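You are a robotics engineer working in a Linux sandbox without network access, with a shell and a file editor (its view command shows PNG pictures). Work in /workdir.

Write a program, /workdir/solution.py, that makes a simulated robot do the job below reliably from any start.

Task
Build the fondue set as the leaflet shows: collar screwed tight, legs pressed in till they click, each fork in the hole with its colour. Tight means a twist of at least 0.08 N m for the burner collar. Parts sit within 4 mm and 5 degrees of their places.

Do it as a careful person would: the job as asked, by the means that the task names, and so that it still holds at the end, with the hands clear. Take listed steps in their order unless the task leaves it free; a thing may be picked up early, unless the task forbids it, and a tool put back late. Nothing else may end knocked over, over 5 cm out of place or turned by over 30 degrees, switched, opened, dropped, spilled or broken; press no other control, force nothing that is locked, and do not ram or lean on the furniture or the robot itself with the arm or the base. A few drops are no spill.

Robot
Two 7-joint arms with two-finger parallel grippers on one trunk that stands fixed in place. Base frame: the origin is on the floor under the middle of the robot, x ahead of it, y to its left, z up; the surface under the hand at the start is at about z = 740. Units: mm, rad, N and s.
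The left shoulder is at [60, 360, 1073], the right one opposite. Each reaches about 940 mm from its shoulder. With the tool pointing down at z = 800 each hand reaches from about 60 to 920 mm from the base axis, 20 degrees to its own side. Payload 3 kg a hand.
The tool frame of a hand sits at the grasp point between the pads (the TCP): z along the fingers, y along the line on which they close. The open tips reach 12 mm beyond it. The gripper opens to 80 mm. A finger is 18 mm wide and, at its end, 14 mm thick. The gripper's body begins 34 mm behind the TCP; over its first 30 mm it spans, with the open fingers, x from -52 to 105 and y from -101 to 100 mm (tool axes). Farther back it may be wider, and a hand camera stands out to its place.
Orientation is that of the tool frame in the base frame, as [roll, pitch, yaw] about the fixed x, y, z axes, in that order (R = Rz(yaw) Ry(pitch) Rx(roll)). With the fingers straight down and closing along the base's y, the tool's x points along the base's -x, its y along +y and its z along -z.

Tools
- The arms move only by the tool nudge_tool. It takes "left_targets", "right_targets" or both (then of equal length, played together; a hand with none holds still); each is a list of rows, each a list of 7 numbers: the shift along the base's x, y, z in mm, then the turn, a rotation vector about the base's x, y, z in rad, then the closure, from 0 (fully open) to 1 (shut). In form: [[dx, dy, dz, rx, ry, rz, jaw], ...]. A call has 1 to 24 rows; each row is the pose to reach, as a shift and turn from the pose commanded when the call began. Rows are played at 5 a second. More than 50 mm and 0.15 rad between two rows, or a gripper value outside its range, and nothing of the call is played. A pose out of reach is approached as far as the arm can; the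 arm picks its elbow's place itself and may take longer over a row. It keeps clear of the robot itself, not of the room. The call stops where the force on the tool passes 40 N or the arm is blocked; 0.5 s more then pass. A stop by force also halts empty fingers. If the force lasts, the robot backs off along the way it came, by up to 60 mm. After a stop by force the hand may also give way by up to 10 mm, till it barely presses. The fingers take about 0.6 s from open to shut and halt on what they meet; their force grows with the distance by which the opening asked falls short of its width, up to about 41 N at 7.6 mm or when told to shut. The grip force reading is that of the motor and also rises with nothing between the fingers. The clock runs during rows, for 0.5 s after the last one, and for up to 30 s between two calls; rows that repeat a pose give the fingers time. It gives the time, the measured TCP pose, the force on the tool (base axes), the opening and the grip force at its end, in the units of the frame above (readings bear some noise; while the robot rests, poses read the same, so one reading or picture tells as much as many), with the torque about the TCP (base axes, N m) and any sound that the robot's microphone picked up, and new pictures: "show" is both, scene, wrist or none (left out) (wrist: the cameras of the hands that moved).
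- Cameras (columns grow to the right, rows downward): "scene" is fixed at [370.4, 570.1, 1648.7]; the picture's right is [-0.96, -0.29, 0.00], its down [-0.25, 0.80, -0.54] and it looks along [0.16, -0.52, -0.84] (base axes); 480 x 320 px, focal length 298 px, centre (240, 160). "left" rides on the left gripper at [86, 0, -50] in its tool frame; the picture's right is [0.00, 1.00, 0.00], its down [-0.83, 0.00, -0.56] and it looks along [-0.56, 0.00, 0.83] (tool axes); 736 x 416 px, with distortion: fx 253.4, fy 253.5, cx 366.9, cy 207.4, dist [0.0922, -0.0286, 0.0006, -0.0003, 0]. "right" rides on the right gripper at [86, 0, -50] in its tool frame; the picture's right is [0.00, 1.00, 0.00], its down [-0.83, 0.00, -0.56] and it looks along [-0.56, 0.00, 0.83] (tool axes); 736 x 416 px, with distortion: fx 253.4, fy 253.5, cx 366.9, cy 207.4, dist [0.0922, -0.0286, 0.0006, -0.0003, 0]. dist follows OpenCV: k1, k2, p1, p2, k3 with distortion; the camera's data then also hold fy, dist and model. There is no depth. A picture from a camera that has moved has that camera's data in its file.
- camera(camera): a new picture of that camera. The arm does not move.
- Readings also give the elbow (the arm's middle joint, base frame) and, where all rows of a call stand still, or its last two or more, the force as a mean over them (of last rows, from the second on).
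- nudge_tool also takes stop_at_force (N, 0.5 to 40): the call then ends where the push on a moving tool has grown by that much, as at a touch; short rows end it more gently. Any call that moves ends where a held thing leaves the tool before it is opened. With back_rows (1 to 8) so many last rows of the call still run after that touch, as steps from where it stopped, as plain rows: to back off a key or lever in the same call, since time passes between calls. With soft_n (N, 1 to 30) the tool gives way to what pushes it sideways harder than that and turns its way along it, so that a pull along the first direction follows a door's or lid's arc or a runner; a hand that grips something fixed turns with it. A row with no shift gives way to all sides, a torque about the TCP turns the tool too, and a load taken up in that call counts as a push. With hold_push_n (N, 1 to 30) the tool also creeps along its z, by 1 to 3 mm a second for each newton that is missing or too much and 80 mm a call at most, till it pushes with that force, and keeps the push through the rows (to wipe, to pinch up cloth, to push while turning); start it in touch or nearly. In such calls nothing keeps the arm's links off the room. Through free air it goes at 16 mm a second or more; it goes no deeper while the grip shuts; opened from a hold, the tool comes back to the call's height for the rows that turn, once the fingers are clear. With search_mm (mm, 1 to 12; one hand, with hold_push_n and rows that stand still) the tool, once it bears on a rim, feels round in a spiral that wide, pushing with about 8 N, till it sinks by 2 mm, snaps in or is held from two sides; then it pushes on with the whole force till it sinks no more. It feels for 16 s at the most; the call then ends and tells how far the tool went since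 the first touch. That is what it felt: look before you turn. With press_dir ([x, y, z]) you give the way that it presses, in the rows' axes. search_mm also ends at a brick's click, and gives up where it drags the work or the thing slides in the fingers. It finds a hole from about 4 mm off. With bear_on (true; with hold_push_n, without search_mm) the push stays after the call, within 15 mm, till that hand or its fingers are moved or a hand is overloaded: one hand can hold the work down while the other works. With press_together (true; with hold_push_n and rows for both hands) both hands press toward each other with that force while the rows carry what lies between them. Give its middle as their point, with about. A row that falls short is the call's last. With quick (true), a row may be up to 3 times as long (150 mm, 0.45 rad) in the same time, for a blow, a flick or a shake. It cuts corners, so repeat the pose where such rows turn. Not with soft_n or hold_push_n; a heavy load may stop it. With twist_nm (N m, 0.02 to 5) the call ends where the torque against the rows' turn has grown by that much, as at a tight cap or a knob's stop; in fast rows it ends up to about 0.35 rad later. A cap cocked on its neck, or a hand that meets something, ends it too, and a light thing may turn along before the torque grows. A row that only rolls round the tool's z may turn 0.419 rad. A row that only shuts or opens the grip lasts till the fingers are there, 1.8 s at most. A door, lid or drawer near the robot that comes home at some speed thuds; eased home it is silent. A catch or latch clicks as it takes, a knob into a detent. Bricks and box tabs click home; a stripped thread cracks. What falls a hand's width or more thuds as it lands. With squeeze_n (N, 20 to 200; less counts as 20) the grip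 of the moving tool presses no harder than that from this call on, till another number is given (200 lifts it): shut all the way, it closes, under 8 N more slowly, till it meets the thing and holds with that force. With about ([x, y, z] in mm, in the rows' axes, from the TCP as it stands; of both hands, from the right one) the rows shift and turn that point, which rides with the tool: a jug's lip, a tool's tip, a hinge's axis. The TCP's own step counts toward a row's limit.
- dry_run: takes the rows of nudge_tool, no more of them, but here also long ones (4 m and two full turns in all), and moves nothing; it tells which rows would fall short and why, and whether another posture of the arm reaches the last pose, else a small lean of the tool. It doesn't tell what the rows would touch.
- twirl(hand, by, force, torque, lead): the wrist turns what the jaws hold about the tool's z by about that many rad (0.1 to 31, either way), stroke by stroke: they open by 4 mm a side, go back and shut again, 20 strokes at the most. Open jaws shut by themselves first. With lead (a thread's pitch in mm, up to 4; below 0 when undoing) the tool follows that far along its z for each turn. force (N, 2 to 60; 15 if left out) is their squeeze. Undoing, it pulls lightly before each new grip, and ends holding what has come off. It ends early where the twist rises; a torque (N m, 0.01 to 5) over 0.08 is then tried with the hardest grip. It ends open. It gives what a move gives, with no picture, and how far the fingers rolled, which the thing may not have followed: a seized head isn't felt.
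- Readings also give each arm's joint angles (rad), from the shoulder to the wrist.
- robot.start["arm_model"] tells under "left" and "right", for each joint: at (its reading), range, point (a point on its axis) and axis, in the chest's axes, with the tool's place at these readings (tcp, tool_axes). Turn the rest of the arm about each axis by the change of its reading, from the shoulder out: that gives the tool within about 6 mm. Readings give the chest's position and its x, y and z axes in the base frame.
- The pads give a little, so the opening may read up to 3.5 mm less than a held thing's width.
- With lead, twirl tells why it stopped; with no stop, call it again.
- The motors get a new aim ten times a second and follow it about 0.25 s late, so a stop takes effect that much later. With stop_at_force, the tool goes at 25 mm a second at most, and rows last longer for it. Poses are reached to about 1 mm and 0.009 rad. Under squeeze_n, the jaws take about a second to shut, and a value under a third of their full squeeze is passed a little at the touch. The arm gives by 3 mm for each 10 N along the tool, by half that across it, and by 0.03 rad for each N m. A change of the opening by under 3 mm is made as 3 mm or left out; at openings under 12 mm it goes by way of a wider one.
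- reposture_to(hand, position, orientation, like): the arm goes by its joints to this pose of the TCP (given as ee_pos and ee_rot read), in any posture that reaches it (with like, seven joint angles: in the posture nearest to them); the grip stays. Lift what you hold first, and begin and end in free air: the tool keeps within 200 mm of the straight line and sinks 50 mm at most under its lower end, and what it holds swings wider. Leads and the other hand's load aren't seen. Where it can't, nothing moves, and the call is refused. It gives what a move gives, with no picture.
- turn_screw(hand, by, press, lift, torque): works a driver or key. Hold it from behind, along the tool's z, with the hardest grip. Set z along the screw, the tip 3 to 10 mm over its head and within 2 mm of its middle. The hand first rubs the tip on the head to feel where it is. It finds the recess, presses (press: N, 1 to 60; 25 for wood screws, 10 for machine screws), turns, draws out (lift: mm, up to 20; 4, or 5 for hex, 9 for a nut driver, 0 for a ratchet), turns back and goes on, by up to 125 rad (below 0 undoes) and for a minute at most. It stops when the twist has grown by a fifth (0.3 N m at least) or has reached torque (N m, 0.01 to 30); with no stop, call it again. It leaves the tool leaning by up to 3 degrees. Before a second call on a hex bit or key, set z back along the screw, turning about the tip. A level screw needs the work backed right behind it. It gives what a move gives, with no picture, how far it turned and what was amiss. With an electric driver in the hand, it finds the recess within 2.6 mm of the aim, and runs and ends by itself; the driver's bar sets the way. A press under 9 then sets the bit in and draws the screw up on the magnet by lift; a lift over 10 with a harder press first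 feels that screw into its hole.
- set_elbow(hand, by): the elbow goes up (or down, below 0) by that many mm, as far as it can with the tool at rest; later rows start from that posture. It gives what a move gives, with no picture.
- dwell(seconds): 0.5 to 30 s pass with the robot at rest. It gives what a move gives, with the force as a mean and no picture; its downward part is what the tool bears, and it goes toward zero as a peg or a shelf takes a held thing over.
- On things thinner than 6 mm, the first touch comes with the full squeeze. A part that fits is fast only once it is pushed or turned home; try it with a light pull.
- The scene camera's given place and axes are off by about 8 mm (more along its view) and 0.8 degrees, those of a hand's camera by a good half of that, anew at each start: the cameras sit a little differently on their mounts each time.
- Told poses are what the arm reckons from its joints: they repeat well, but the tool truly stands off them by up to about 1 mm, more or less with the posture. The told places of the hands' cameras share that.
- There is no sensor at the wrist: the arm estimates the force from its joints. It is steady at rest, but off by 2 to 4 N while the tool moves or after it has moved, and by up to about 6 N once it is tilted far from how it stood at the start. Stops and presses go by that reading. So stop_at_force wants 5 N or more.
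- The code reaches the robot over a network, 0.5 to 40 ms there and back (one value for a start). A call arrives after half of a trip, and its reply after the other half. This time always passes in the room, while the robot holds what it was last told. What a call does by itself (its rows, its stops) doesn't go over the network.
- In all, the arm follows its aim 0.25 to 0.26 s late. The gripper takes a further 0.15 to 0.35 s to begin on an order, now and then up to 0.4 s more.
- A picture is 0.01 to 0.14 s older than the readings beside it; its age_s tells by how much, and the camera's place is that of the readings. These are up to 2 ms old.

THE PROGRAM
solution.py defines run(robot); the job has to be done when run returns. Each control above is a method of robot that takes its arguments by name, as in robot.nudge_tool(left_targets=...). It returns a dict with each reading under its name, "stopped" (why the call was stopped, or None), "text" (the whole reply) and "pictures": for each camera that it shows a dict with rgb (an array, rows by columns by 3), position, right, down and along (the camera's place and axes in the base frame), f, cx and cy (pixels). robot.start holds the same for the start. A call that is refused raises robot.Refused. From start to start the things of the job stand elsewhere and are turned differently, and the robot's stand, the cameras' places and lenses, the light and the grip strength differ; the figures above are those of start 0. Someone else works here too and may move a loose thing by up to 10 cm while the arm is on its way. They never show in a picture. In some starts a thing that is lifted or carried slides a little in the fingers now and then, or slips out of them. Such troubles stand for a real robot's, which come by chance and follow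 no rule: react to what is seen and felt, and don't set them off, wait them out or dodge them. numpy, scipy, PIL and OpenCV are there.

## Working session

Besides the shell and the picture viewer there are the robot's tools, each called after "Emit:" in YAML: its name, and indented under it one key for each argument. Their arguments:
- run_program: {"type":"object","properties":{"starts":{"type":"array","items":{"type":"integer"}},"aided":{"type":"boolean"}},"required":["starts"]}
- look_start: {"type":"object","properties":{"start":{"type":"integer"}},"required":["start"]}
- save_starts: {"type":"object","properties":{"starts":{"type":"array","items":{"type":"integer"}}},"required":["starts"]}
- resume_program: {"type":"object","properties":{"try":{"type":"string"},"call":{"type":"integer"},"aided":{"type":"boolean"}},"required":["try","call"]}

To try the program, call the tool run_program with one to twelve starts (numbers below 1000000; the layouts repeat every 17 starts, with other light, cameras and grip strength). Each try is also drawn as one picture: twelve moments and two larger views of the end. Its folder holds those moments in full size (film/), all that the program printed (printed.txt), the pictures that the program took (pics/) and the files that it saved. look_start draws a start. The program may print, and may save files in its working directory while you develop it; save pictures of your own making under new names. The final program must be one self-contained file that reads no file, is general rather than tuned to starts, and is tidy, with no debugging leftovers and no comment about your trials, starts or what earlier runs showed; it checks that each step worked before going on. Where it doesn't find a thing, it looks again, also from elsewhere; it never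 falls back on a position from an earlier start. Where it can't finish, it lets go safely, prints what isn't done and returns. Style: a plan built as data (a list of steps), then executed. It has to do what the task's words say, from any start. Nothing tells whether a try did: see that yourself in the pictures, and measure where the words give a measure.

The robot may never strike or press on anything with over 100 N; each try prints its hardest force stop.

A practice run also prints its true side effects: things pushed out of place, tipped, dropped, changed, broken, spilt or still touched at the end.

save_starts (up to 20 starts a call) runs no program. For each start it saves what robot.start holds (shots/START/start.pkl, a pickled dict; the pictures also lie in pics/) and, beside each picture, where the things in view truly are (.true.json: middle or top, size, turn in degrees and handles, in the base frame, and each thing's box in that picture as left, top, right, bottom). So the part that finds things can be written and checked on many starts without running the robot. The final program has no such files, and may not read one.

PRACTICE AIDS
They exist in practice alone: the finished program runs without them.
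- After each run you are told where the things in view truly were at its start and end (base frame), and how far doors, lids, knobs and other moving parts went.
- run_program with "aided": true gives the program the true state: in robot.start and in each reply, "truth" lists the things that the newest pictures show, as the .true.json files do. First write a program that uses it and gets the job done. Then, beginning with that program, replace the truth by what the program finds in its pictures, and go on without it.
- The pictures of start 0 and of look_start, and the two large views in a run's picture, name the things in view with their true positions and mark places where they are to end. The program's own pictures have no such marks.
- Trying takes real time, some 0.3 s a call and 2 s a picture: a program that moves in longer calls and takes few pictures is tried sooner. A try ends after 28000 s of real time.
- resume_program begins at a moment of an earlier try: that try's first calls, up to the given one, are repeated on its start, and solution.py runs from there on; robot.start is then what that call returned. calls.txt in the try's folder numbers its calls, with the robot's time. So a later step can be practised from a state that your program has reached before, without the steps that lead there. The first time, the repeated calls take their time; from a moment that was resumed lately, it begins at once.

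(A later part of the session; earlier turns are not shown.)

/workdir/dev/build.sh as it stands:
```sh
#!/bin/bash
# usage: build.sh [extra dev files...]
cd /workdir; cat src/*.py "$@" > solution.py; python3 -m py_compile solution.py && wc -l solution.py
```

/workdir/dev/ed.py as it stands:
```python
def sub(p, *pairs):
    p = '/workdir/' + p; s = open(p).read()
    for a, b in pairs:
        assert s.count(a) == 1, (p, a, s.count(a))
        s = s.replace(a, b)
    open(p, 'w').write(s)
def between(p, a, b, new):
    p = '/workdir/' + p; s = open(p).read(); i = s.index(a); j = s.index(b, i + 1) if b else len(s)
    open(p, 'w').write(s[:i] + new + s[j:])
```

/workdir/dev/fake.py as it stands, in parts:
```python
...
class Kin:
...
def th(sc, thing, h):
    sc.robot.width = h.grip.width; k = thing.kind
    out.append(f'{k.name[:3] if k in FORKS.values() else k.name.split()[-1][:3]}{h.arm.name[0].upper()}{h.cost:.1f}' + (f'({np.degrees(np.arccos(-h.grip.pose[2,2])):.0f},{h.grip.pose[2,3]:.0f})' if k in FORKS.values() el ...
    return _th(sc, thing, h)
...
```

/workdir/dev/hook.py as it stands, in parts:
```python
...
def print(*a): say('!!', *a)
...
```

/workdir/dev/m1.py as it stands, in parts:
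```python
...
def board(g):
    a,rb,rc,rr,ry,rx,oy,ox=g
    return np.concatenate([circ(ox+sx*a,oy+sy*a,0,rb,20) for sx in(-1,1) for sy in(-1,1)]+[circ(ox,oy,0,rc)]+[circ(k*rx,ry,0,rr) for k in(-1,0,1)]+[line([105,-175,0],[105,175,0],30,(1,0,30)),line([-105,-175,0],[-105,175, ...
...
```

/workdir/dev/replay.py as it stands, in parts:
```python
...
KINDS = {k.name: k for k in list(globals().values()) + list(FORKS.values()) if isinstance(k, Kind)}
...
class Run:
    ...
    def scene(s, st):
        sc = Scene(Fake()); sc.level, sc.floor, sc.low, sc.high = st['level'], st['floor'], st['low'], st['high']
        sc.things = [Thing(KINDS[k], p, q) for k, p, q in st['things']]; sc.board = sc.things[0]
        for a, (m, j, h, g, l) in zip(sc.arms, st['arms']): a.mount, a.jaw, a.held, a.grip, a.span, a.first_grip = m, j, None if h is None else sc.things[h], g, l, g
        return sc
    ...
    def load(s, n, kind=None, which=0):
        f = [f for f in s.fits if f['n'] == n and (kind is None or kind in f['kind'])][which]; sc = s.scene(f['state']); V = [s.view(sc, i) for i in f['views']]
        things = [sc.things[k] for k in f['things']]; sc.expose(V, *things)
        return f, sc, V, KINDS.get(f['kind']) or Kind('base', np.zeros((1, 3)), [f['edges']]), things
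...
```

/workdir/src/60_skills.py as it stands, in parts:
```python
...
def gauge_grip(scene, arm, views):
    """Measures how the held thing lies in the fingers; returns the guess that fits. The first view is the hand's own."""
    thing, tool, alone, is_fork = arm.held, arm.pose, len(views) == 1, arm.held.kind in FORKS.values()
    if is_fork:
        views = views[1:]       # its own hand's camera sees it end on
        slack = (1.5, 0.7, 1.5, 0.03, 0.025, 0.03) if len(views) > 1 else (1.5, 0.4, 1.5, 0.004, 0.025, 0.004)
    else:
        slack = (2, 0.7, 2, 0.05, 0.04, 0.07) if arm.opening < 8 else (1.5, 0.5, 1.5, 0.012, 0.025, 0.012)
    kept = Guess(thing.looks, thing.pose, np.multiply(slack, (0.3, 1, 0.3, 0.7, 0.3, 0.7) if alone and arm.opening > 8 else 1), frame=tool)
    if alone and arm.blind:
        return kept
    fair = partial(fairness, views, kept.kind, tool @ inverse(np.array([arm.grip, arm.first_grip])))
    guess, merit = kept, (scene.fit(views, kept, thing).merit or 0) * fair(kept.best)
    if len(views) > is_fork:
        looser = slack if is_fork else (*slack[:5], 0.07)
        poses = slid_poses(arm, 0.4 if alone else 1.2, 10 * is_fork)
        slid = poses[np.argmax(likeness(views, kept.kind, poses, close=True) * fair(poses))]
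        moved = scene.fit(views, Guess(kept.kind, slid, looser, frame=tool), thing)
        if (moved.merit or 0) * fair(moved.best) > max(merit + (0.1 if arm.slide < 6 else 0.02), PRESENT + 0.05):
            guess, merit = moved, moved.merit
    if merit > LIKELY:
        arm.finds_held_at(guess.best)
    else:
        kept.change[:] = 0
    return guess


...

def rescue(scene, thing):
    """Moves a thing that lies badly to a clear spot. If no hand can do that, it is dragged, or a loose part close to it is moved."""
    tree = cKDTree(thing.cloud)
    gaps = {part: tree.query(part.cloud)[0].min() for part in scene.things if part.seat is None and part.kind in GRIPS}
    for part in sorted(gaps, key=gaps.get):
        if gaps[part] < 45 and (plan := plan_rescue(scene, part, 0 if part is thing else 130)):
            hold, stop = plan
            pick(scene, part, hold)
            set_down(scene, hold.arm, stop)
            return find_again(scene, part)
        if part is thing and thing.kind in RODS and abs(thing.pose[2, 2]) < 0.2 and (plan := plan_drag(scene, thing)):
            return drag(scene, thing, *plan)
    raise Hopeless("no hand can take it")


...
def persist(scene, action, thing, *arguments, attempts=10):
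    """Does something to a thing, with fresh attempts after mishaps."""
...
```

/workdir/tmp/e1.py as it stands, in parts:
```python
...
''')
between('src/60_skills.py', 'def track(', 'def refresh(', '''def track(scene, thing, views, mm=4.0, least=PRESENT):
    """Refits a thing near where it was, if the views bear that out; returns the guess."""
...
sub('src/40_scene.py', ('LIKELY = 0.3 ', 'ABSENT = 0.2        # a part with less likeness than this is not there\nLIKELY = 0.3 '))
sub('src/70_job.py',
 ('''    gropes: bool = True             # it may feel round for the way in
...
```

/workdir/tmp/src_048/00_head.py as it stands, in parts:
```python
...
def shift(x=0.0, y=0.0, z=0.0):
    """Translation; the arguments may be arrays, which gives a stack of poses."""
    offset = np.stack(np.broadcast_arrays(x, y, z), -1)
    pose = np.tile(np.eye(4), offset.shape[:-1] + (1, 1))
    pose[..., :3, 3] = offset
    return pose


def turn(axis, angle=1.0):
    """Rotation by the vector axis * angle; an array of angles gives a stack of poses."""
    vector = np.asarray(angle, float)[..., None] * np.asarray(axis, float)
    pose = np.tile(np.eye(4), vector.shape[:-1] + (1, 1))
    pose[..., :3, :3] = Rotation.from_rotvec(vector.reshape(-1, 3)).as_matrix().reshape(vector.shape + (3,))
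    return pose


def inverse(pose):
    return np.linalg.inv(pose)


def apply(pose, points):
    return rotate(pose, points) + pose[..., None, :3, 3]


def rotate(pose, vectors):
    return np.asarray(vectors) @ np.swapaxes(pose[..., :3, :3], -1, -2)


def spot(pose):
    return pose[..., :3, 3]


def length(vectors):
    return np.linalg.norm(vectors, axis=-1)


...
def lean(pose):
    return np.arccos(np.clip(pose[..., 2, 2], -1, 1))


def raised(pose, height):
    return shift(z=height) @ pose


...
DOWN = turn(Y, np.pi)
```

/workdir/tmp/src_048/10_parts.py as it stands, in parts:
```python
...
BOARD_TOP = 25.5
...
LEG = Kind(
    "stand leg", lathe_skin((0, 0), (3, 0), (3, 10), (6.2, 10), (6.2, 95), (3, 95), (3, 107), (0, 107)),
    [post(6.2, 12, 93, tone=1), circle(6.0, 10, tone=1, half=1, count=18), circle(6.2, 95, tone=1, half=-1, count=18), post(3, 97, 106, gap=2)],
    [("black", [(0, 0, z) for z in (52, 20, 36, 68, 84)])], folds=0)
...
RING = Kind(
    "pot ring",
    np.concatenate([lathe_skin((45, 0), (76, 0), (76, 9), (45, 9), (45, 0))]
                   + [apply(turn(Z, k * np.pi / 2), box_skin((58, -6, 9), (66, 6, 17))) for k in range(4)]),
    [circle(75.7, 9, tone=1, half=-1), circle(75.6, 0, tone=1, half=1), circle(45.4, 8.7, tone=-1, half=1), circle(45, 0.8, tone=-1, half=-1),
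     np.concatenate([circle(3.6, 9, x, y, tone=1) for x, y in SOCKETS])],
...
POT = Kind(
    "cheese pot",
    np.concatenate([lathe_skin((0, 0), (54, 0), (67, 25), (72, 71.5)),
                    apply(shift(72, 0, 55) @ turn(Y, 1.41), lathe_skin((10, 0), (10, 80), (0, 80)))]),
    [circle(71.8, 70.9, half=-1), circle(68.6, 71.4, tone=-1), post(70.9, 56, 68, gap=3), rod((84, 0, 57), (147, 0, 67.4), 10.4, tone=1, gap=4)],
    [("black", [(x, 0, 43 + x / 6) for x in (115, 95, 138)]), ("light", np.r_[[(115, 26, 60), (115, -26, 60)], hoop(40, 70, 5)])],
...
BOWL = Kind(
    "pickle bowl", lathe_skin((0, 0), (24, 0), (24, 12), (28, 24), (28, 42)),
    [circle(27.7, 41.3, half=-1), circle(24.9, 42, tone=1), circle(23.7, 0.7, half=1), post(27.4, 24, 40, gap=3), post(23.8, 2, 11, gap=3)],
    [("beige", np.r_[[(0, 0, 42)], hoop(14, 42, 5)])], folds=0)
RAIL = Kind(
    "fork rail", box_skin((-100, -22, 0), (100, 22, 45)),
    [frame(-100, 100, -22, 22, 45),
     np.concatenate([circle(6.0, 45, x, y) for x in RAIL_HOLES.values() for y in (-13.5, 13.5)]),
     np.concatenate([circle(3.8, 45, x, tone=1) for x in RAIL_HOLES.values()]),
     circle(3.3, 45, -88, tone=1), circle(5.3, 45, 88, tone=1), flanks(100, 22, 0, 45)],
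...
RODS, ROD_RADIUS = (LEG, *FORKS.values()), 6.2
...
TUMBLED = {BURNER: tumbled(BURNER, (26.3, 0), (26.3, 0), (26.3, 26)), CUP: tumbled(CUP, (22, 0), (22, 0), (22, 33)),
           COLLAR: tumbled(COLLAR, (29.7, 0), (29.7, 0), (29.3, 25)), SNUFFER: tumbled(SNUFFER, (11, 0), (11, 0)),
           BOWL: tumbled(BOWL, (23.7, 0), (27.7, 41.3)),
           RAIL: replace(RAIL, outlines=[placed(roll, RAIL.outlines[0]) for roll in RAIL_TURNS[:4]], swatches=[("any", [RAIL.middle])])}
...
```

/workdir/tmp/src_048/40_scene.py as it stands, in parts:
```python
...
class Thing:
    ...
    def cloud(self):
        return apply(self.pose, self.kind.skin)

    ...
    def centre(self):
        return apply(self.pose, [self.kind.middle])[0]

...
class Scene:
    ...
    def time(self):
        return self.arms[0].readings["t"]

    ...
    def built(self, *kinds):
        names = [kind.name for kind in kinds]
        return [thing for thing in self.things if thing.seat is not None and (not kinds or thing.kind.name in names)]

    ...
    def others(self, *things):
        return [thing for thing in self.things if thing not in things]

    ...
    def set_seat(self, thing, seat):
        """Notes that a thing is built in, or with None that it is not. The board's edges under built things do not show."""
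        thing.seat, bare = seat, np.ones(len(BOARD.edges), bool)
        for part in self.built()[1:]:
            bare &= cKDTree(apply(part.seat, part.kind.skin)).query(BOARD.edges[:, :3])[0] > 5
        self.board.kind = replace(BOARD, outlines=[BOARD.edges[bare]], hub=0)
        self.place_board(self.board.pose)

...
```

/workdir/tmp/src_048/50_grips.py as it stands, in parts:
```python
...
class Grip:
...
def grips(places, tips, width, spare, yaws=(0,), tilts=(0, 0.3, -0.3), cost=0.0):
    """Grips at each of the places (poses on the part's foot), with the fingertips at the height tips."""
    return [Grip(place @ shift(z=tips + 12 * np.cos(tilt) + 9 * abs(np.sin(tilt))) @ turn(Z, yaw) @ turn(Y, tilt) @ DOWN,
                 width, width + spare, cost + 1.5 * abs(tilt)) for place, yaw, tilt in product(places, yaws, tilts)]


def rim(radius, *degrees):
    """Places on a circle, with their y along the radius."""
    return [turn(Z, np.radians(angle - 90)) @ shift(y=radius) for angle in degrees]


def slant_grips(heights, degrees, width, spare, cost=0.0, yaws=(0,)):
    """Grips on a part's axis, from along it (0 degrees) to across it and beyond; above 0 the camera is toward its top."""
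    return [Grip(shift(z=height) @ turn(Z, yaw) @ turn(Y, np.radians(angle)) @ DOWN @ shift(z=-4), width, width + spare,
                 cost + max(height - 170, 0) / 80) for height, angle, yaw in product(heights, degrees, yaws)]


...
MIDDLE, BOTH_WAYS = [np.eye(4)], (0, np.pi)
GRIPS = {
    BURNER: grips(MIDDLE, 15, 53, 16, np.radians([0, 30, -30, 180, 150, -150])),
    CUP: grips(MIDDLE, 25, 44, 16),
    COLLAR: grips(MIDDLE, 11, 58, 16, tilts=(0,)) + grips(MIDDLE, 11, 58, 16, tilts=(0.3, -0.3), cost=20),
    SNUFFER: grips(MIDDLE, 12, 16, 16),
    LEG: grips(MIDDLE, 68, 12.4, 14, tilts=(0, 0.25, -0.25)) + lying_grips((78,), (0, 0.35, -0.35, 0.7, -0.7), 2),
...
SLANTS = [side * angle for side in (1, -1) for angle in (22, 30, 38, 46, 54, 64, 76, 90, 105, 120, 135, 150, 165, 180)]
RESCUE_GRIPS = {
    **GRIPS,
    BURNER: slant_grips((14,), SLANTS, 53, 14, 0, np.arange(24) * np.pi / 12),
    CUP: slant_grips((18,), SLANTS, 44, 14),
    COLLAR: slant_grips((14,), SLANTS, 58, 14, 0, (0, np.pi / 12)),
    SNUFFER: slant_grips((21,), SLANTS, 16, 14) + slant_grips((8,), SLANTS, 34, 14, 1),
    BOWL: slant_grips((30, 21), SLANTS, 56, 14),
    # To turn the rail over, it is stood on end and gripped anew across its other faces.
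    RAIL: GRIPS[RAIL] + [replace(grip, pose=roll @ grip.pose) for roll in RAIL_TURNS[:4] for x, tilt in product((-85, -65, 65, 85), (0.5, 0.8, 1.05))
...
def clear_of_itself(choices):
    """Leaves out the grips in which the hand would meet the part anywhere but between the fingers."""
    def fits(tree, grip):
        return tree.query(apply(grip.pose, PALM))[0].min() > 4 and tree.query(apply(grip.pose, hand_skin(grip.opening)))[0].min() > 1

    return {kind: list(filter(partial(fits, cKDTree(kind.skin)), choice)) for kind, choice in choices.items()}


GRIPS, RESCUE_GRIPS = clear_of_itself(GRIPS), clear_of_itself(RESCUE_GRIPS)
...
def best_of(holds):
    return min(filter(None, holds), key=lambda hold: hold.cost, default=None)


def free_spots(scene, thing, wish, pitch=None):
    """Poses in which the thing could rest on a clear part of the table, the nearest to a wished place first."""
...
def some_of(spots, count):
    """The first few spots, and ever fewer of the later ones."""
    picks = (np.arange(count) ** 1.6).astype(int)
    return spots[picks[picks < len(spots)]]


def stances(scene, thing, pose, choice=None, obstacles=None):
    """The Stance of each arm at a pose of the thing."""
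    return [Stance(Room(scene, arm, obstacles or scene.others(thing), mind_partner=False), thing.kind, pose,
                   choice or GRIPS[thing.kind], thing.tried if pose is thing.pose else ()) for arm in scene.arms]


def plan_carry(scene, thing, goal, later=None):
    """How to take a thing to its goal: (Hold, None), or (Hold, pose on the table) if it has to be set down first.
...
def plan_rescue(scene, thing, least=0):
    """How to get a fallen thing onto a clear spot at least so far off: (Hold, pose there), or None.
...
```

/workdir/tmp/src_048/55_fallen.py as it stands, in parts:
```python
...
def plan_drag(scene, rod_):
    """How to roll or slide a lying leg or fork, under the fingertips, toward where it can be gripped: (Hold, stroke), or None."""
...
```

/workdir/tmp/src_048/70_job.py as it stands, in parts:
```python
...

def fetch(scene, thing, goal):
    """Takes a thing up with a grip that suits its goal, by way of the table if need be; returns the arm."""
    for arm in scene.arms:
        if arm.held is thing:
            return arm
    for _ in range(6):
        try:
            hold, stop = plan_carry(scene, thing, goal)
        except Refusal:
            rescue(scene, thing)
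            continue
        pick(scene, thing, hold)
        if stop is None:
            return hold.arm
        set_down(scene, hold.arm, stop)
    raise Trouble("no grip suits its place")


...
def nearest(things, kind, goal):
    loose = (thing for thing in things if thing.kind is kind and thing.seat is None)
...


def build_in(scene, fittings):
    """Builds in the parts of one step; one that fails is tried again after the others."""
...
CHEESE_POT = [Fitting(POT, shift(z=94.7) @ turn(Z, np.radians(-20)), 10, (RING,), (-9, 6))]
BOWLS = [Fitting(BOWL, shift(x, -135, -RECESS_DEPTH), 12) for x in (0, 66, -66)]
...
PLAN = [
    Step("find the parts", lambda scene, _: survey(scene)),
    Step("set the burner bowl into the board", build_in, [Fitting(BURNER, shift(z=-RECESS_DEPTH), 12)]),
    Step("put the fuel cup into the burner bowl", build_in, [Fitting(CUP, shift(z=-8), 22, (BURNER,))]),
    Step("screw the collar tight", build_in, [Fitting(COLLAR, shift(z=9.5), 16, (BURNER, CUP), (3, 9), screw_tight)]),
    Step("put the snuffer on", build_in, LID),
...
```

```bash
cd /workdir/dev; python3 - <<'E'
from ed import *
between('src/50_grips.py', 'def plan_rescue', None, '''def plan_rescue(scene, thing, least=0):
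    """How to get a fallen thing onto a clear spot at least so far off: (Hold, pose there), or None.

    A toppled one goes onto its foot, else onto the edge of that, from where it rights itself, else onto its side or end;
    failing all that, it is moved bottom up as it lies.
    """
    choice = RESCUE_GRIPS[thing.kind]
    picks = stances(scene, thing, thing.pose, choice)
    if not best_of(map(cheapest, picks)):
        return None
    wish = (thing.centre + (scene.low[0] + 180, 0, 0)) / 2
    upright = stances(scene, thing, free_spots(scene, thing, wish)[0], choice)
    pitches = (0, np.pi / 2, -np.pi / 2, np.pi) if thing.kind is RAIL else (0, 0.4, np.pi / 2, np.pi)
    for pitch in pitches if thing.toppled else (None,):
        spots = free_spots(scene, thing, wish, pitch)
        for pose in some_of(spots[length(spot(spots) - thing.centre) > max(least, 80 * (pitch == np.pi))], 20 if pitch else 8):
            stops = stances(scene, thing, pose, choice)
            hold = best_of(map(cheapest, picks, stops))
            if hold and (not thing.toppled or not 1 < lean(pose) < 2 or best_of(map(cheapest, stops, upright))):
                return hold, pose
    return None
''')
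E
./build.sh; cat > t93.py <<'E'
from replay import *
import time
seed = int(sys.argv[1]); kind = KINDS[sys.argv[2]]; N = int(sys.argv[3]); rng = np.random.default_rng(seed)
FIT = [f for st in PLAN if st.action is build_in for f in st.fittings]
runs = [Run(f'048_start{n}') for n in range(200, 212) if n != 207]
def chain(sc, th, goal):
    out = []
    for _ in range(6):
        try: hold, stop = plan_carry(sc, th, goal); return out + ['ok']
        except Hopeless: return out + ['HOPELESS']
        except Refusal:
            tree = cKDTree(th.cloud)
            gaps = {p: tree.query(p.cloud)[0].min() for p in sc.things if p.seat is None and p.kind in GRIPS}
            for p in sorted(gaps, key=gaps.get):
                if gaps[p] < 45 and (plan := plan_rescue(sc, p, 0 if p is th else 130)):
                    p.pose = plan[1]; out.append((p.kind.name[:4], int(np.degrees(lean(p.pose)))))
                    if p is th and 0.1 < lean(p.pose) < 0.6: p.pose = shift(*spot(p.pose)[:2], sc.level)
                    break
                if p is th and th.kind in RODS and (plan := plan_drag(sc, th)):
                    th.pose = shift(*plan[1] * (0.5 if abs(rotate(inverse(plan[0].pose), plan[1])[1]) > 1 else 1)) @ th.pose; out.append('drag'); break
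            else: return out + ['FAIL']
    return out + ['LOOP']
for it in range(N):
    R = runs[rng.integers(len(runs))]; i = rng.choice([i for i, f in enumerate(FIT) if f.kind is kind]); sc = R.scene(R.log['states'][i][1])
    goal = FIT[i].goal(sc); th = nearest(sc.things, kind, goal); others = cKDTree(np.concatenate([t.cloud for t in sc.others(th, sc.board)])); a = th.centre
    while True:
        p = a + rng.random() * (spot(goal) - a) + rng.normal(0, 70, 3)
        pitch = rng.choice([0, np.pi / 2, np.pi]) if kind in TUMBLED else np.pi / 2 * (kind in RODS)
        rest = turn(Z, rng.random() * 6.3) @ (turn(Y, pitch) if kind is not RAIL else turn(X, pitch)) @ shift(*-kind.middle); rest = raised(rest, -apply(rest, kind.skin)[:, 2].min())
        b = apply(inverse(sc.board.pose), apply(shift(p[0], p[1], 0) @ rest, kind.skin)); on = (np.abs(b[:, :2]) < (105, 175)).all(1)
        if 0 < on.mean() < 0.75: continue
        th.pose = shift(p[0], p[1], sc.level + BOARD_TOP * on.any()) @ rest
        if others.query(th.cloud)[0].min() > 3 and (th.cloud[:, :2] > sc.low).all() and (th.cloud[:, :2] < sc.high).all(): break
    c, bb = th.centre.round(), apply(inverse(sc.board.pose), [th.centre])[0].round(); P = th.pose; t0 = time.time(); res = chain(sc, th, goal)
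    print(R.dir[-3:], i, c, 'board', bb, int(np.degrees(pitch)), res, round(time.time() - t0), flush=True)
    if res[-1] != 'ok': pickle.dump((R.dir, i, sc.things.index(th), P), open(f'/workdir/tmp/fail_{kind.name[:4]}_{seed}_{it}.pkl', 'wb'))
E
export OMP_NUM_THREADS=1 OPENBLAS_NUM_THREADS=1; (timeout 200 python3 t93.py 1 "pickle bowl" 40 > ../tmp/o1.txt 2>&1 & timeout 200 python3 t93.py 2 "pickle bowl" 40 > ../tmp/o2.txt 2>&1; wait); cat ../tmp/o1.txt ../tmp/o2.txt
```

```text
2322 solution.py
205 11 [ 652. -224.  761.] board [  94. -232.   -4.] 180 [('pick', 89), ('pick', 0), 'ok'] 12
204 10 [ 624. -147.  793.] board [ -46. -117.   28.] 90 [('pick', 89), ('pick', 0), 'ok'] 13
204 11 [ 799. -283.  768.] board [ 126. -255.    3.] 90 [('pick', 22), 'ok'] 7
208 10 [ 554. -355.  768.] board [-100. -247.    3.] 90 [('pick', 0), 'ok'] 2
200 10 [ 745. -222.  794.] board [  69. -139.   28.] 90 [('pick', 89), ('pick', 0), 'ok'] 8
209 11 [ 596. -314.  762.] board [ -45. -325.   -5.] 180 [('pick', 89), ('pick', 0), 'ok'] 12
203 12 [ 715. -110.  794.] board [74. -8. 28.] 90 ['FAIL'] 1
206 11 [ 820. -173.  768.] board [ 160. -181.    2.] 90 [('pick', 22), 'ok'] 6
208 12 [724.  21. 787.] board [ 67. 130.  21.] 180 [('pick', 89), ('pick', 0), 'ok'] 10
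209 12 [789. -28. 762.] board [139. -34.  -4.] 0 ['FAIL'] 7
204 10 [ 663. -315.  761.] board [ -10. -286.   -4.] 0 ['ok'] 1
201 12 [668.  30. 787.] board [32. 94. 21.] 0 ['ok'] 8
210 10 [ 630. -283.  768.] board [ -46. -217.    2.] 90 ['FAIL'] 0
203 11 [ 773. -288.  761.] board [ 132. -186.   -4.] 180 [('pick', 89), ('pick', 0), 'ok'] 8
202 11 [ 762. -390.  768.] board [  96. -258.    2.] 90 [('pick', 22), 'ok'] 5
208 12 [668.  49. 787.] board [ 12. 157.  21.] 0 ['ok'] 1
208 12 [ 621. -312.  761.] board [ -33. -204.   -5.] 0 ['ok'] 1
201 10 [ 591. -396.  761.] board [ -26. -336.   -5.] 0 ['ok'] 1
200 11 [ 827. -144.  761.] board [154. -65.  -4.] 0 ['FAIL'] 4
204 11 [ 806. -170.  761.] board [ 136. -143.   -4.] 180 ['FAIL'] 2
205 11 [ 721. -408.  761.] board [ 163. -416.   -3.] 0 ['ok'] 1
201 12 [774. 221. 768.] board [130. 289.   2.] 90 [('pick', 0), 'ok'] 2
206 11 [ 730. -206.  761.] board [  70. -214.   -5.] 180 [('pick', 89), ('pick', 0), 'ok'] 11
208 12 [711. 339. 761.] board [ 53. 447.  -4.] 0 ['ok'] 0
200 10 [ 631. -378.  761.] board [ -51. -290.   -5.] 0 ['ok'] 1
204 12 [894. -20. 761.] board [227.   5.  -5.] 0 ['FAIL'] 1
205 11 [ 652. -206.  761.] board [  94. -215.   -4.] 0 ['ok'] 1
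205 10 [ 575. -305.  761.] board [  17. -314.   -5.] 0 ['ok'] 1
205 12 [ 388. -101.  761.] board [-171. -112.   -5.] 0 ['ok'] 0
208 10 [ 585. -373.  768.] board [ -69. -264.    3.] 90 [('pick', 22), 'ok'] 6
211 12 [819.  76. 762.] board [147.  73.  -4.] 0 ['ok'] 2
209 10 [ 646. -300.  769.] board [   4. -309.    2.] 90 [('pick', 22), 'ok'] 7
201 12 [816. 242. 768.] board [171. 312.   2.] 90 [('pick', 0), 'ok'] 2
208 12 [859. 190. 768.] board [202. 300.   3.] 90 [('fork', 0), 'FAIL'] 1
210 10 [ 616. -307.  768.] board [ -62. -240.    2.] 90 [('pick', 0), 'ok'] 2
211 12 [ 812. -155.  762.] board [ 146. -158.   -4.] 0 ['ok'] 0
201 12 [756. 136. 761.] board [116. 203.  -5.] 180 [('pick', 89), ('pick', 0), 'ok'] 10
209 10 [ 591. -127.  787.] board [ -56. -138.   21.] 180 [('pick', 89), ('pick', 0), 'ok'] 17
208 11 [ 886. -159.  761.] board [231. -49.  -5.] 180 ['FAIL'] 1
211 10 [ 730. -240.  769.] board [  71. -245.    2.] 90 [('pick', 22), 'ok'] 10
210 10 [ 648. -451.  761.] board [ -37. -386.   -5.] 180 [('pick', 89), ('pick', 0), 'ok'] 9
209 12 [803. 354. 762.] board [141. 348.  -4.] 180 [('pick', 89), ('pick', 0), 'ok'] 9
201 12 [820. 148. 768.] board [179. 217.   2.] 90 [('pick', 0), 'ok'] 1
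206 11 [ 847. -237.  768.] board [ 187. -245.    2.] 90 [('pick', 89), ('pick', 0), 'ok'] 8
200 12 [ 494. -306.  761.] board [-186. -212.   -4.] 0 ['ok'] 0
205 12 [904.  89. 761.] board [344.  82.  -5.] 180 ['FAIL'] 0
200 10 [ 714. -401.  768.] board [  30. -317.    2.] 90 [('pick', 0), 'ok'] 2
209 12 [685. -74. 794.] board [ 36. -83.  28.] 90 ['FAIL'] 1
210 12 [835.  30. 768.] board [174.  83.   3.] 90 ['FAIL'] 0
200 12 [ 519. -194.  768.] board [-156. -101.    3.] 90 [('pick', 89), ('pick', 0), 'ok'] 16
210 10 [ 617. -339.  768.] board [ -62. -272.    2.] 90 [('pick', 0), 'ok'] 2
208 12 [725. 247. 761.] board [ 68. 356.  -4.] 0 ['ok'] 0
200 11 [ 870. -192.  761.] board [ 195. -114.   -4.] 0 ['ok'] 1
210 10 [ 610. -214.  787.] board [ -62. -147.   21.] 0 ['ok'] 2
210 12 [750. -90. 787.] board [ 82. -31.  20.] 0 ['FAIL'] 11
200 10 [ 670. -370.  768.] board [ -12. -284.    2.] 90 [('pick', 0), 'ok'] 2
201 10 [ 661. -285.  761.] board [  39. -221.   -5.] 0 ['ok'] 2
203 10 [ 614. -416.  761.] board [ -27. -314.   -4.] 180 [('pick', 89), ('pick', 0), 'ok'] 8
203 10 [ 711. -320.  761.] board [  70. -218.   -4.] 180 [('pick', 89), ('pick', 0), 'ok'] 8
209 11 [ 580. -292.  769.] board [ -62. -304.    2.] 90 [('pick', 0), 'ok'] 2
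206 11 [ 790. -181.  768.] board [ 129. -189.    2.] 90 [('pick', 22), 'ok'] 6
200 11 [ 833. -391.  761.] board [ 149. -311.   -5.] 180 [('pick', 89), ('pick', 0), 'ok'] 8
203 11 [ 816. -229.  761.] board [ 175. -127.   -4.] 0 ['ok'] 1
205 12 [527. -72. 786.] board [-33. -81.  21.] 0 ['FAIL'] 18
211 11 [850.   5. 769.] board [183.   3.   3.] 90 ['FAIL'] 0
209 12 [588. 127. 787.] board [-67. 115.  21.] 180 [('pick', 89), ('pick', 0), 'ok'] 12
209 10 [ 602. -341.  769.] board [ -38. -352.    1.] 90 [('pick', 22), 'ok'] 7
201 12 [ 711. -100.  787.] board [ 81. -35.  21.] 180 ['FAIL'] 5
211 10 [ 747. -232.  762.] board [  87. -236.   -5.] 180 [('pick', 89), ('pick', 0), 'ok'] 10
211 11 [ 833. -262.  769.] board [ 174. -264.    3.] 90 [('pick', 22), 'ok'] 5
210 10 [ 717. -382.  761.] board [  35. -321.   -5.] 180 [('pick', 89), ('pick', 0), 'ok'] 9
206 10 [ 617. -269.  761.] board [ -43. -278.   -5.] 180 [('pick', 89), ('pick', 0), 'ok'] 9
206 10 [ 691. -223.  768.] board [  32. -232.    2.] 90 [('pick', 0), 'ok'] 3
210 10 [ 698. -465.  768.] board [  11. -403.    2.] 90 [('pick', 0), 'ok'] 2
204 10 [ 638. -300.  761.] board [ -34. -269.   -4.] 180 [('pick', 89), ('pick', 0), 'ok'] 14
```

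```bash
cd /workdir/dev; export OMP_NUM_THREADS=1 OPENBLAS_NUM_THREADS=1; (timeout 100 python3 t93.py 1 "stand leg" 30 > ../tmp/o1.txt 2>&1 & (timeout 50 python3 t93.py 2 "red fork" 15; timeout 50 python3 t93.py 3 "blue fork" 15) > ../tmp/o2.txt 2>&1; wait); cat ../tmp/o1.txt ../tmp/o2.txt; cd ..; for r in runs/04[0-8]*; do grep -B12 'slipped out' $r/log.txt 2>/dev/null | grep -v DROP | grep 'left the tool' | sed "s|^|${r#runs/} |" | cut -c1-130; done | head -60
```

```text
205 6 [532. -31. 771.] board [-27. -41.   6.] 90 [('stan', 89), 'ok'] 10
203 7 [ 611. -206.  772.] board [ -29. -104.    6.] 90 ['ok'] 2
211 5 [674.  97. 772.] board [ 4. 91.  6.] 90 ['ok'] 4
204 4 [606.  36. 772.] board [-60.  68.   6.] 90 ['ok'] 4
200 6 [ 493. -217.  747.] board [-183. -123.  -19.] 90 [('stan', 89), 'ok'] 5
201 4 [644.   2. 772.] board [10. 65.  6.] 90 [('stan', 89), 'ok'] 3
203 7 [613.   9. 772.] board [-28. 111.   6.] 90 ['ok'] 4
209 5 [524. -13. 747.] board [-127.  -27.  -19.] 90 [('stan', 89), 'ok'] 4
203 6 [608. -19. 772.] board [-33.  83.   7.] 90 ['ok'] 2
201 4 [597.  -9. 772.] board [-36.  52.   6.] 90 ['ok'] 4
209 6 [604. 103. 772.] board [-50.  92.   6.] 90 ['ok'] 4
204 6 [658.  63. 772.] board [-7. 93.  6.] 90 [('stan', 89), 'ok'] 3
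205 6 [535. 121. 771.] board [-25. 111.   6.] 90 ['ok'] 5
210 19 [452.  59. 746.] board [-204.  135.  -19.] 90 ['ok'] 1
202 19 [724. 159. 746.] board [ 69. 292. -19.] 90 ['ok'] 5
202 19 [665. 229. 746.] board [ 11. 363. -19.] 90 ['ok'] 1
203 19 [470. 271. 747.] board [-172.  373.  -18.] 90 ['ok'] 4
211 19 [705. 194. 747.] board [ 33. 188. -19.] 90 ['FAIL'] 4
209 19 [664. 234. 747.] board [  6. 225. -18.] 90 ['FAIL'] 13
204 19 [601. 227. 746.] board [-60. 259. -19.] 90 ['ok'] 0
200 19 [522.  50. 747.] board [-143.  143.  -18.] 90 [('red ', 89), ('red ', 89), ('red ', 89), 'ok'] 12
209 16 [620. 239. 747.] board [-39. 229. -18.] 90 [('gree', 89), 'drag', ('blue', 89), 'ok'] 40
040_start102 [83]    l {} [744.3 340.1 862.5] F [-0.8 -2.  -0.7] op 34.0 | stopped in row 4 (left hand): the held thing left the t
040_start109 [95]    l {} [818.4 352.5 811.1] F [-0.7  1.3 -0.2] op 33.9 | stopped in row 5 (left hand): the held thing left the t
040_start109 [451]    l {} [545.7 388.3 868.1] F [-0.5  0.6 -1.2] op 0.0 | stopped in row 4 (left hand): the held thing left the t
040_start110 [308]    l {} [693.1 262.  879.8] F [-0.2  1.1 -0.3] op 0.0 | stopped in row 5 (left hand): the held thing left the t
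042_start111 [258]    l {} [508.9 572.6 790.2] F [ 0.  -0.2 -2.7] op 0.0 | stopped in row 5 (left hand): the held thing left the t
043_start109 [222]    l {} [581.7 545.2 804.3] F [-0.1  1.8 -0.9] op 0.0 | stopped in row 10 (left hand): the held thing left the 
043_start109 [252]    l {} [597.1 319.6 798. ] F [-0.2  0.  -0.4] op 0.0 | stopped in row 6 (left hand): the held thing left the t
043_start110 [232]    l {} [686.1 399.  897.5] F [0.5 1.2 0.7] op 0.0 | stopped in row 6 (left hand): the held thing left the tool
043_start112 [281]    l {} [447.1 318.4 799. ] F [ 0.7 -0.1 -1.7] op 0.0 | stopped in row 6 (left hand): the held thing left the t
043_start120 [121]    l {} [466.8 525.2 924.4] F [-0.9  0.6 -1.5] op 0.0 | heard: thud / stopped in row 7 (left hand): the held th
044_start124 [834]    l {} [562.  359.  860.1] F [ 0.8 -0.3 -0.8] op 0.0 | stopped in row 4 (left hand): the held thing left the t
044_start125 [315]    r {} [598.6 -68.8 917.2] F [ 0.6 -0.1  1.1] op 0.0 | stopped in row 11 (right hand): the held thing left the
044_start127 [151]    r {} [ 570.6 -128.1  834. ] F [ 0.4 -1.7 -0.2] op 0.0 | stopped in row 9 (right hand): the held thing left t
044_start127 [529]    l {} [739.  219.8 865.4] F [1.5 0.2 0.7] op 0.0 | stopped in row 4 (left hand): the held thing left the tool
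044_start130 [120]    r {} [ 502.  -245.2  862.9] F [ 1.1 -1.5  0.5] op 39.7 | stopped in row 5 (right hand): the held thing left 
044_start130 [651]    l {} [824.4  54.4 897.2] F [-1.7 -1.   0.9] op 0.0 | stopped in row 5 (left hand): the held thing left the t
044_start132 [577]    l {} [514.2 152.3 908.4] F [-0.2  1.6 -0.8] op 0.0 | heard: thud, thud / stopped in row 6 (left hand): the h
044_start132 [872]    l {} [500.9 222.3 898.6] F [-1.3  0.7  0.1] op 0.0 | heard: thud / stopped in row 15 (left hand): the held t
045_start136 [133]    r {} [ 523.9 -265.1  792.3] F [-1.9  0.  -0.7] op 0.0 | stopped in row 5 (right hand): the held thing left t
045_start137 [276]    l {} [682.6 188.5 789. ] F [-1.2  0.1  0.2] op 0.0 | stopped in row 6 (left hand): the held thing left the t
046_start145 [83]    r {} [ 439.2 -252.   838. ] F [-2.8 -0.4 -0.9] op 21.5 | stopped in row 6 (right hand): the held thing left t
047_start154 [134]    l {} [755.5 219.9 875.3] F [ 4.1  0.  -1.9] op 0.0 | stopped in row 5 (left hand): the held thing left the t
048_start201 [627]    l {} [723.6 395.6 788.4] F [-0.5  0.1  0.8] op 0.0 | stopped in row 5 (left hand): the held thing left the t
048_start201 [649]    l {} [725.1 395.5 790.9] F [-1.3  0.6  1.7] op 0.0 | stopped in row 6 (left hand): the held thing left the t
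048_start201 [903]    l {} [547.8 156.6 969.9] F [-1.6 -1.  -0.5] op 0.0 | stopped in row 8 (left hand): the held thing left the t
048_start202 [127]    r {} [ 473.  -218.4  797.5] F [ 0.8 -0.4  1.4] op 47.2 | stopped in row 5 (right hand): the held thing left 
048_start202 [285]    l {} [765.3 221.4 810.4] F [-0.5  0.6 -0.7] op 33.9 | stopped in row 6 (left hand): the held thing left the 
048_start207 [111]    r {} [ 556.9 -296.8  862.7] F [-0.6 -0.2  0.2] op 23.0 | stopped in row 10 (right hand): the held thing left
048_start207 [435]    r {} [799.7  38.  966.7] F [-0.9  0.  -0.7] op 0.0 | heard: thud / stopped in row 8 (right hand): the held t
048_start208 [185]    r {} [ 830.9 -123.3  814. ] F [ 0.7 -2.1 -2.1] op 43.7 | stopped in row 6 (right hand): the held thing left 
048_start208 [379]    r {} [ 479.4 -491.2  789.8] F [ 1.5 -0.8 -0.7] op 0.0 | stopped in row 6 (right hand): the held thing left t
048_start208 [560]    r {} [679.7 134.4 866.6] F [ 1.  -1.1  1.1] op 32.6 | stopped in row 5 (right hand): the held thing left the
048_start210 [85]    r {} [ 603.8 -296.7  837.5] F [ 1.1  1.7 -0.8] op 30.0 | stopped in row 5 (right hand): the held thing left t
048_start210 [321]    r {} [498.   99.1 905.9] F [ 1.4  1.4 -0.2] op 0.0 | stopped in row 5 (right hand): the held thing left the 
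048_start210 [451]    r {} [ 481.9 -439.7  788.8] F [1.8 0.7 1.4] op 10.4 | stopped in row 6 (right hand): the held thing left the
```

```bash
cd /workdir/dev; cat > t94.py <<'E'
from replay import *
import time
base = RESCUE_GRIPS[BOWL]
rimg = clear_of_itself({BOWL: grips(rim(26.4, 90), 27, 3, 12, BOTH_WAYS, (0, 0.3, -0.3, 0.55, -0.55, 0.8, -0.8))})[BOWL]
foot = clear_of_itself({BOWL: slant_grips((10,), SLANTS, 48, 14)})[BOWL]
wall = clear_of_itself({BOWL: [Grip(shift(0, 26.4, 33) @ turn(Y, np.radians(a)) @ DOWN @ shift(z=-4), 3, 15, 0) for a in (0, 20, -20, 35, -35, 50, -50, 65, -65)]})[BOWL]
print(len(rimg), len(foot), len(wall))
for f in sorted(glob.glob('/workdir/tmp/fail_pick_*.pkl')):
    d, i, k, P = pickle.load(open(f, 'rb')); R = Run(os.path.basename(d)); sc = R.scene(R.log['states'][i][1]); th = sc.things[k]; th.pose = P
    out = []
    def ok(choice, obstacles=None): return int(bool(best_of(map(cheapest, stances(sc, th, th.pose, choice, obstacles)))))
    pot = sc.built(POT)[0]; ring = sc.built(RING)[0]
    print(d[-3:], th.centre.round(), apply(inverse(sc.board.pose), [th.centre])[0].round(), int(np.degrees(lean(P))), 'base', ok(base), 'rim', ok(rimg), 'foot', ok(foot), 'wall', ok(wall), 'nopot', ok(base + rimg + foot + wall, sc.others(th, pot)), 'nothing', ok(base + rimg + foot + wall, [sc.board]), flush=True)
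E
python3 t94.py
```

```text
14 16 9
210 [ 630. -283.  768.] [ -46. -217.    2.] 89 base 0 rim 1 foot 0 wall 1 nopot 1 nothing 1
200 [ 827. -144.  761.] [154. -65.  -4.] 0 base 0 rim 1 foot 0 wall 1 nopot 1 nothing 1
204 [ 806. -170.  761.] [ 136. -143.   -4.] 179 base 0 rim 0 foot 1 wall 0 nopot 1 nothing 1
204 [894. -20. 761.] [227.   5.  -5.] 0 base 0 rim 0 foot 0 wall 0 nopot 0 nothing 1
208 [859. 190. 768.] [202. 300.   3.] 89 base 0 rim 0 foot 0 wall 0 nopot 0 nothing 0
208 [ 886. -159.  761.] [231. -49.  -5.] 180 base 0 rim 0 foot 0 wall 0 nopot 1 nothing 1
203 [ 715. -110.  794.] [74. -8. 28.] 89 base 0 rim 0 foot 0 wall 0 nopot 0 nothing 1
209 [789. -28. 762.] [139. -34.  -4.] 0 base 0 rim 0 foot 0 wall 0 nopot 1 nothing 1
210 [750. -90. 787.] [ 82. -31.  20.] 0 base 0 rim 0 foot 0 wall 0 nopot 1 nothing 1
205 [527. -72. 786.] [-33. -81.  21.] 0 base 0 rim 1 foot 0 wall 0 nopot 1 nothing 1
211 [850.   5. 769.] [183.   3.   3.] 89 base 0 rim 0 foot 0 wall 0 nopot 1 nothing 1
201 [ 711. -100.  787.] [ 81. -35.  21.] 180 base 0 rim 0 foot 0 wall 0 nopot 1 nothing 1
205 [904.  89. 761.] [344.  82.  -5.] 180 base 0 rim 0 foot 0 wall 0 nopot 0 nothing 1
209 [685. -74. 794.] [ 36. -83.  28.] 89 base 0 rim 0 foot 0 wall 0 nopot 0 nothing 1
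210 [835.  30. 768.] [174.  83.   3.] 89 base 0 rim 0 foot 0 wall 0 nopot 1 nothing 1
```

```bash
cd /workdir/dev; python3 - <<'E'
from ed import *
sub('src/50_grips.py', ('''    BOWL: slant_grips((30, 21), SLANTS, 56, 14),
''', '''    BOWL: slant_grips((30, 21), SLANTS, 56, 14) + slant_grips((11,), SLANTS, 52, 18, 3)
    + grips(rim(26.4, 90), 27, 3, 12, BOTH_WAYS, (0, 0.3, -0.3, 0.55, -0.55, 0.8, -0.8), 4),
'''))
sub('src/60_skills.py', ('''        slid = poses[np.argmax(likeness''', '''        if thing.kind is LEG and arm.opening > 8:       # the fingertips are still on its thick part
            poses = poses[spot(inverse(poses) @ tool @ shift(z=12))[:, 2] < 96]
        slid = poses[np.argmax(likeness'''))
sub('src/70_job.py', ('''def fetch(scene, thing, goal):''', '''def rescue_past_pot(scene, thing):
    """Rescues a thing; if the pot bars the way to it, that is lifted off meanwhile."""
    try:
        rescue(scene, thing)
    except Hopeless:
        pots = [pot for pot in scene.built(POT) if length(spot(pot.pose) - thing.centre) < 330]
        if thing.lost or not pots or len(pots[0].fitters) > 4:
            raise
        scene.set_seat(pots[0], None)
        try:
            persist(scene, rescue, pots[0])
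            persist(scene, rescue, thing)
        finally:
            build_in(scene, CHEESE_POT)


def fetch(scene, thing, goal):'''), ('''            rescue(scene, thing)
            continue
''', '''            rescue_past_pot(scene, thing)
            continue
'''))
E
./build.sh; cat fake.py | head -60; cat guard.py; cat resume.sh; cat from.py
```

```text
2341 solution.py
# offline kinematic run of the whole plan on the true layouts
import warnings; warnings.simplefilter("ignore")
from t11 import *
import lib, traceback
class Kin:
    class Refused(Exception): pass
    def __init__(s, sc): s.sc = sc; s.start = sc.robot.start; s.rows = 0; s.width = 0
    def camera(s, camera): return {'pictures': {camera: dict(s.start['pictures'][camera], rgb=np.zeros((8, 8, 3)))}}
    def put(s, arm, pose, q):
        n = arm.name; return {n + '_ee_pos': spot(pose), n + '_ee_rot': Rotation.from_matrix(pose[:3, :3]).as_euler('xyz'), n + '_joint angles': q, 'stopped': None, 'text': ''}
    def nudge_tool(s, **k):
        arm = s.sc.arms['right_targets' in k]; rows = np.array(k[arm.name + '_targets']); assert len(rows) <= 24
        d = np.diff(np.r_[np.zeros((1, 7)), rows], axis=0); R = Rotation.from_rotvec(np.r_[np.zeros((1, 3)), rows[:, 3:6]])
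        assert length(d[:, :3]).max() <= 50 and (R[1:] * R[:-1].inv()).magnitude().max() <= .15, (length(d[:, :3]).max(), (R[1:] * R[:-1].inv()).magnitude().max())
        q = arm.joints; p0 = arm.pose; s.rows += len(rows) + 2.5
        for r in rows[np.unique(np.r_[np.arange(2, len(rows), 3), len(rows) - 1])]:
            P = turn(r[3:6]) @ p0; P[:3, 3] = spot(p0) + r[:3]
            q, l = arm.track(P[None], q[None], 5); q = q[0]
        if l[0] < -0.02: q, l = arm.track(P[None], q[None], 12); q = q[0]
        if l[0] < -0.02: q = np.clip(q, arm.low, arm.high); P = arm.chain(q[None])[2][0]
        out = s.put(arm, P, q); op = 80 * (1 - rows[-1, 6])
        out[arm.name + '_opening'] = (arm.opening if arm.held else s.width) if rows[-1, 6] == 1 else op
        if k.get('hold_push_n') == 30: out['heard'] = 'snap'
        return out
    def reposture_to(s, hand, position, orientation, like):
        arm = s.sc.arms[hand == 'right']; return s.put(arm, arm.pose, np.array(like))
    def twirl(s, hand, **k): return {'text': 'twist at the wrist rose', 'stopped': None, hand + '_opening': 70}
def feel(arm, goal, force=8, pace=4):
    arm.play(glide(arm.pose, raised(goal, {7: 12 + 5.5 * (arm.held is not None and arm.held.kind is COLLAR), 6: 4}.get(force, 0)), 10)); return force != 8
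Arm.feel = feel; Scene.fit = lambda sc, v, g, *a: (setattr(g, 'merit', .8), g)[1]; Scene.expose = lambda *a, **k: None; lib.gauge_grip = lambda sc, arm, v: Guess(arm.held.kind, arm.held.pose, (1,) * 6); lib.adjust = lambda *a: None
lib.way_down = lambda sc, f, goal: raised(goal, np.array([f.entry, 5.5 * (f.kind is COLLAR) + 3 * f.leans]))
def fa(sc, th): th.lost = False
lib.find_again = fa; lib.spun_pose = lambda sc, th, v: th.pose
out = []
lib.print = lambda *a: out.append('[!! ' + ' '.join(map(str, a)).replace('mishap: ', '') + ']')
_th = lib.take_hold
def th(sc, thing, h):
    sc.robot.width = h.grip.width; k = thing.kind
    out.append(f'{k.name[:3] if k in FORKS.values() else k.name.split()[-1][:3]}{h.arm.name[0].upper()}{h.cost:.1f}' + (f'({np.degrees(np.arccos(-h.grip.pose[2,2])):.0f},{h.grip.pose[2,3]:.0f})' if k in FORKS.values() else ''))
    return _th(sc, thing, h)
lib.take_hold = th
_sd = lib.set_down
def sd(*a): out.append('>'); return _sd(*a)
lib.set_down = sd
_la = lib.look_at
def la(sc, arm, point, earlier=(), *a):
    try: v = _la(sc, arm, point, earlier, *a)
    except Trouble: out.append('[noview]'); raise
    s = point - spot(v.camera); d = length(s)
    ang = np.degrees(np.arccos(abs(unit(s[:2]) @ unit((point - spot(earlier[0].camera))[:2])))) if len(earlier) else 90
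    if d > 220 or ang < 50: out.append(f'{{{d:.0f},{ang:.0f}}}')
    return v
lib.look_at = la
def make(n):
    sc = cached(n); sc.robot = Kin(sc)
    for a in sc.arms: a.robot = sc.robot
    return sc
if __name__ == '__main__':
    for n in map(int, sys.argv[1:]):
        sc = make(n); out.clear(); t0 = time.time()
GUARD = 5000
class Stop(BaseException): pass
def _guard(*a, **k):
    if time.time() - _T0 > GUARD: raise Stop()
_wrap('line_up', _guard); _wrap('regain', _guard)
#!/bin/bash
# resume.sh RUN FIRST LAST [extra]
cd /workdir; echo "RUN, FIRST, LAST = '$1', $2, $3" > tmp/args.py; dev/build.sh dev/hook.py tmp/args.py dev/from.py $4
python3 -c "
import pickle,glob
print('resume at', pickle.load(open(sorted(glob.glob('runs/$1*'))[0]+'/log.pkl','rb'))['states'][$2][0])"
def dev_run(robot):
    sc = _load(robot, RUN, FIRST); k = 0
    for step in PLAN[1:]:
        if step.action is build_in:
            some = [f for i, f in enumerate(step.fittings, k) if FIRST <= i < LAST]; k += len(step.fittings)
            if some: build_in(sc, some)
        elif FIRST < 4 < LAST or (step is PLAN[-1] and LAST >= 20): step.action(sc, step.fittings)
    if LAST < 20: _step(sc, FITTINGS[LAST])
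    else: withdraw(sc)
```

```bash
cd /workdir/dev; cat > t95.py <<'E'
from fake import *
from replay import Run
import lib
def fa(sc, th):
    th.lost = False
    if 0.1 < lean(th.pose) < 0.6: th.pose = shift(*spot(th.pose)[:2], sc.level)
lib.find_again = fa
lib.check_ends = lambda *a: None
for f in sorted(glob.glob('/workdir/tmp/fail_pick_*.pkl'))[int(sys.argv[1])::2]:
    d, i, k, P = pickle.load(open(f, 'rb')); R = Run(os.path.basename(d)); sc = R.scene(R.log['states'][i][1]); th = sc.things[k]; th.pose = P
    sc.robot = Kin(sc)
    for a in sc.arms: a.robot = sc.robot; a.readings['t'] = 0
    out.clear(); t0 = time.time()
    try: lib.persist(sc, lib.put_in, th, lib.BOWLS[i - 10]); res = 'OK'
    except Trouble as e: res = 'FAIL ' + str(e)
    print(d[-3:], apply(P, [th.kind.middle])[0].round(), int(np.degrees(lean(P))), res, len(sc.built(POT)), ' '.join(out), round(time.time() - t0), flush=True)
E
export OMP_NUM_THREADS=1 OPENBLAS_NUM_THREADS=1; (timeout 240 python3 t95.py 0 > ../tmp/o1.txt 2>&1 & timeout 240 python3 t95.py 1 > ../tmp/o2.txt 2>&1; wait); cat ../tmp/o1.txt ../tmp/o2.txt | cut -c1-420
```

```text
210 [ 630. -283.  768.] 89 OK 1 bowR5.9 > bowR0.9 6
204 [ 806. -170.  761.] 179 OK 1 bowR4.4 > bowR5.4 > bowR0.9 > bowR1.0 25
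208 [859. 190. 768.] 89 FAIL no hand can take it 1 raiL0.9 > [!! Mishap with the pickle bowl: no hand can take it.] 1
203 [ 715. -110.  794.] 89 FAIL no hand can take it 1 potR0.7 > [!! Mishap with the pickle bowl: no hand can take it.] potR0.7 {280,86} [!! Mishap with the pickle bowl: no hand can take it.] 5
210 [750. -90. 787.] 0 OK 1 potR0.6 > bowR5.1 > [!! Mishap with the pickle bowl: the right arm finds no way.] bowR0.4 [!! Mishap with the pickle bowl: a hand is not free.] > bowR0.8 > potR0.6 {280,83} bowR0.5 40
211 [850.   5. 769.] 89 OK 1 potR0.6 > bowR9.0 > potR0.6 {280,88} bowR1.0 9
205 [904.  89. 761.] 180 FAIL no hand can take it 1 [!! Mishap with the pickle bowl: no hand can take it.] 1
210 [835.  30. 768.] 89 OK 1 potR0.6 > bowL2.4 > potR0.6 {280,83} bowR0.4 > bowR0.4 15
200 [ 827. -144.  761.] 0 OK 1 bowR6.6 > bowR1.0 8
204 [894. -20. 761.] 0 FAIL no hand can take it 1 potR0.6 > [!! Mishap with the pickle bowl: no hand can take it.] potR0.6 {280,84} [!! Mishap with the pickle bowl: no hand can take it.] 3
208 [ 886. -159.  761.] 180 OK 1 potR0.6 > bowR2.8 > potR0.6 {280,87} bowR0.6 > bowR0.9 18
209 [789. -28. 762.] 0 OK 1 potR0.6 > bowR5.0 > potR0.6 {280,90} bowR0.6 20
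205 [527. -72. 786.] 0 OK 1 potR0.6 > bowL2.6 > [!! Mishap with the pickle bowl: the left arm finds no way.] bowR0.3 [!! Mishap with the pickle bowl: a hand is not free.] > bowR0.8 > potR0.6 {280,89} bowR4.0 > [!! Mishap with the pickle bowl: the right arm finds no way.] [!! Mishap with the pickle bowl: the right arm finds no way.] > bowR0.9 77
201 [ 711. -100.  787.] 180 OK 1 potR0.6 > bowR2.3 > potR0.6 {280,89} bowR2.2 > bowR3.8 > bowR0.4 51
209 [685. -74. 794.] 89 FAIL no hand can take it 1 potR0.6 > [!! Mishap with the pickle bowl: no hand can take it.] potR0.6 {280,90} [!! Mishap with the pickle bowl: no hand can take it.] 5
```

```bash
cd /workdir; dev/build.sh dev/hook.py dev/guard.py; cp -r src tmp/src_049
```

```text
2444 solution.py
```

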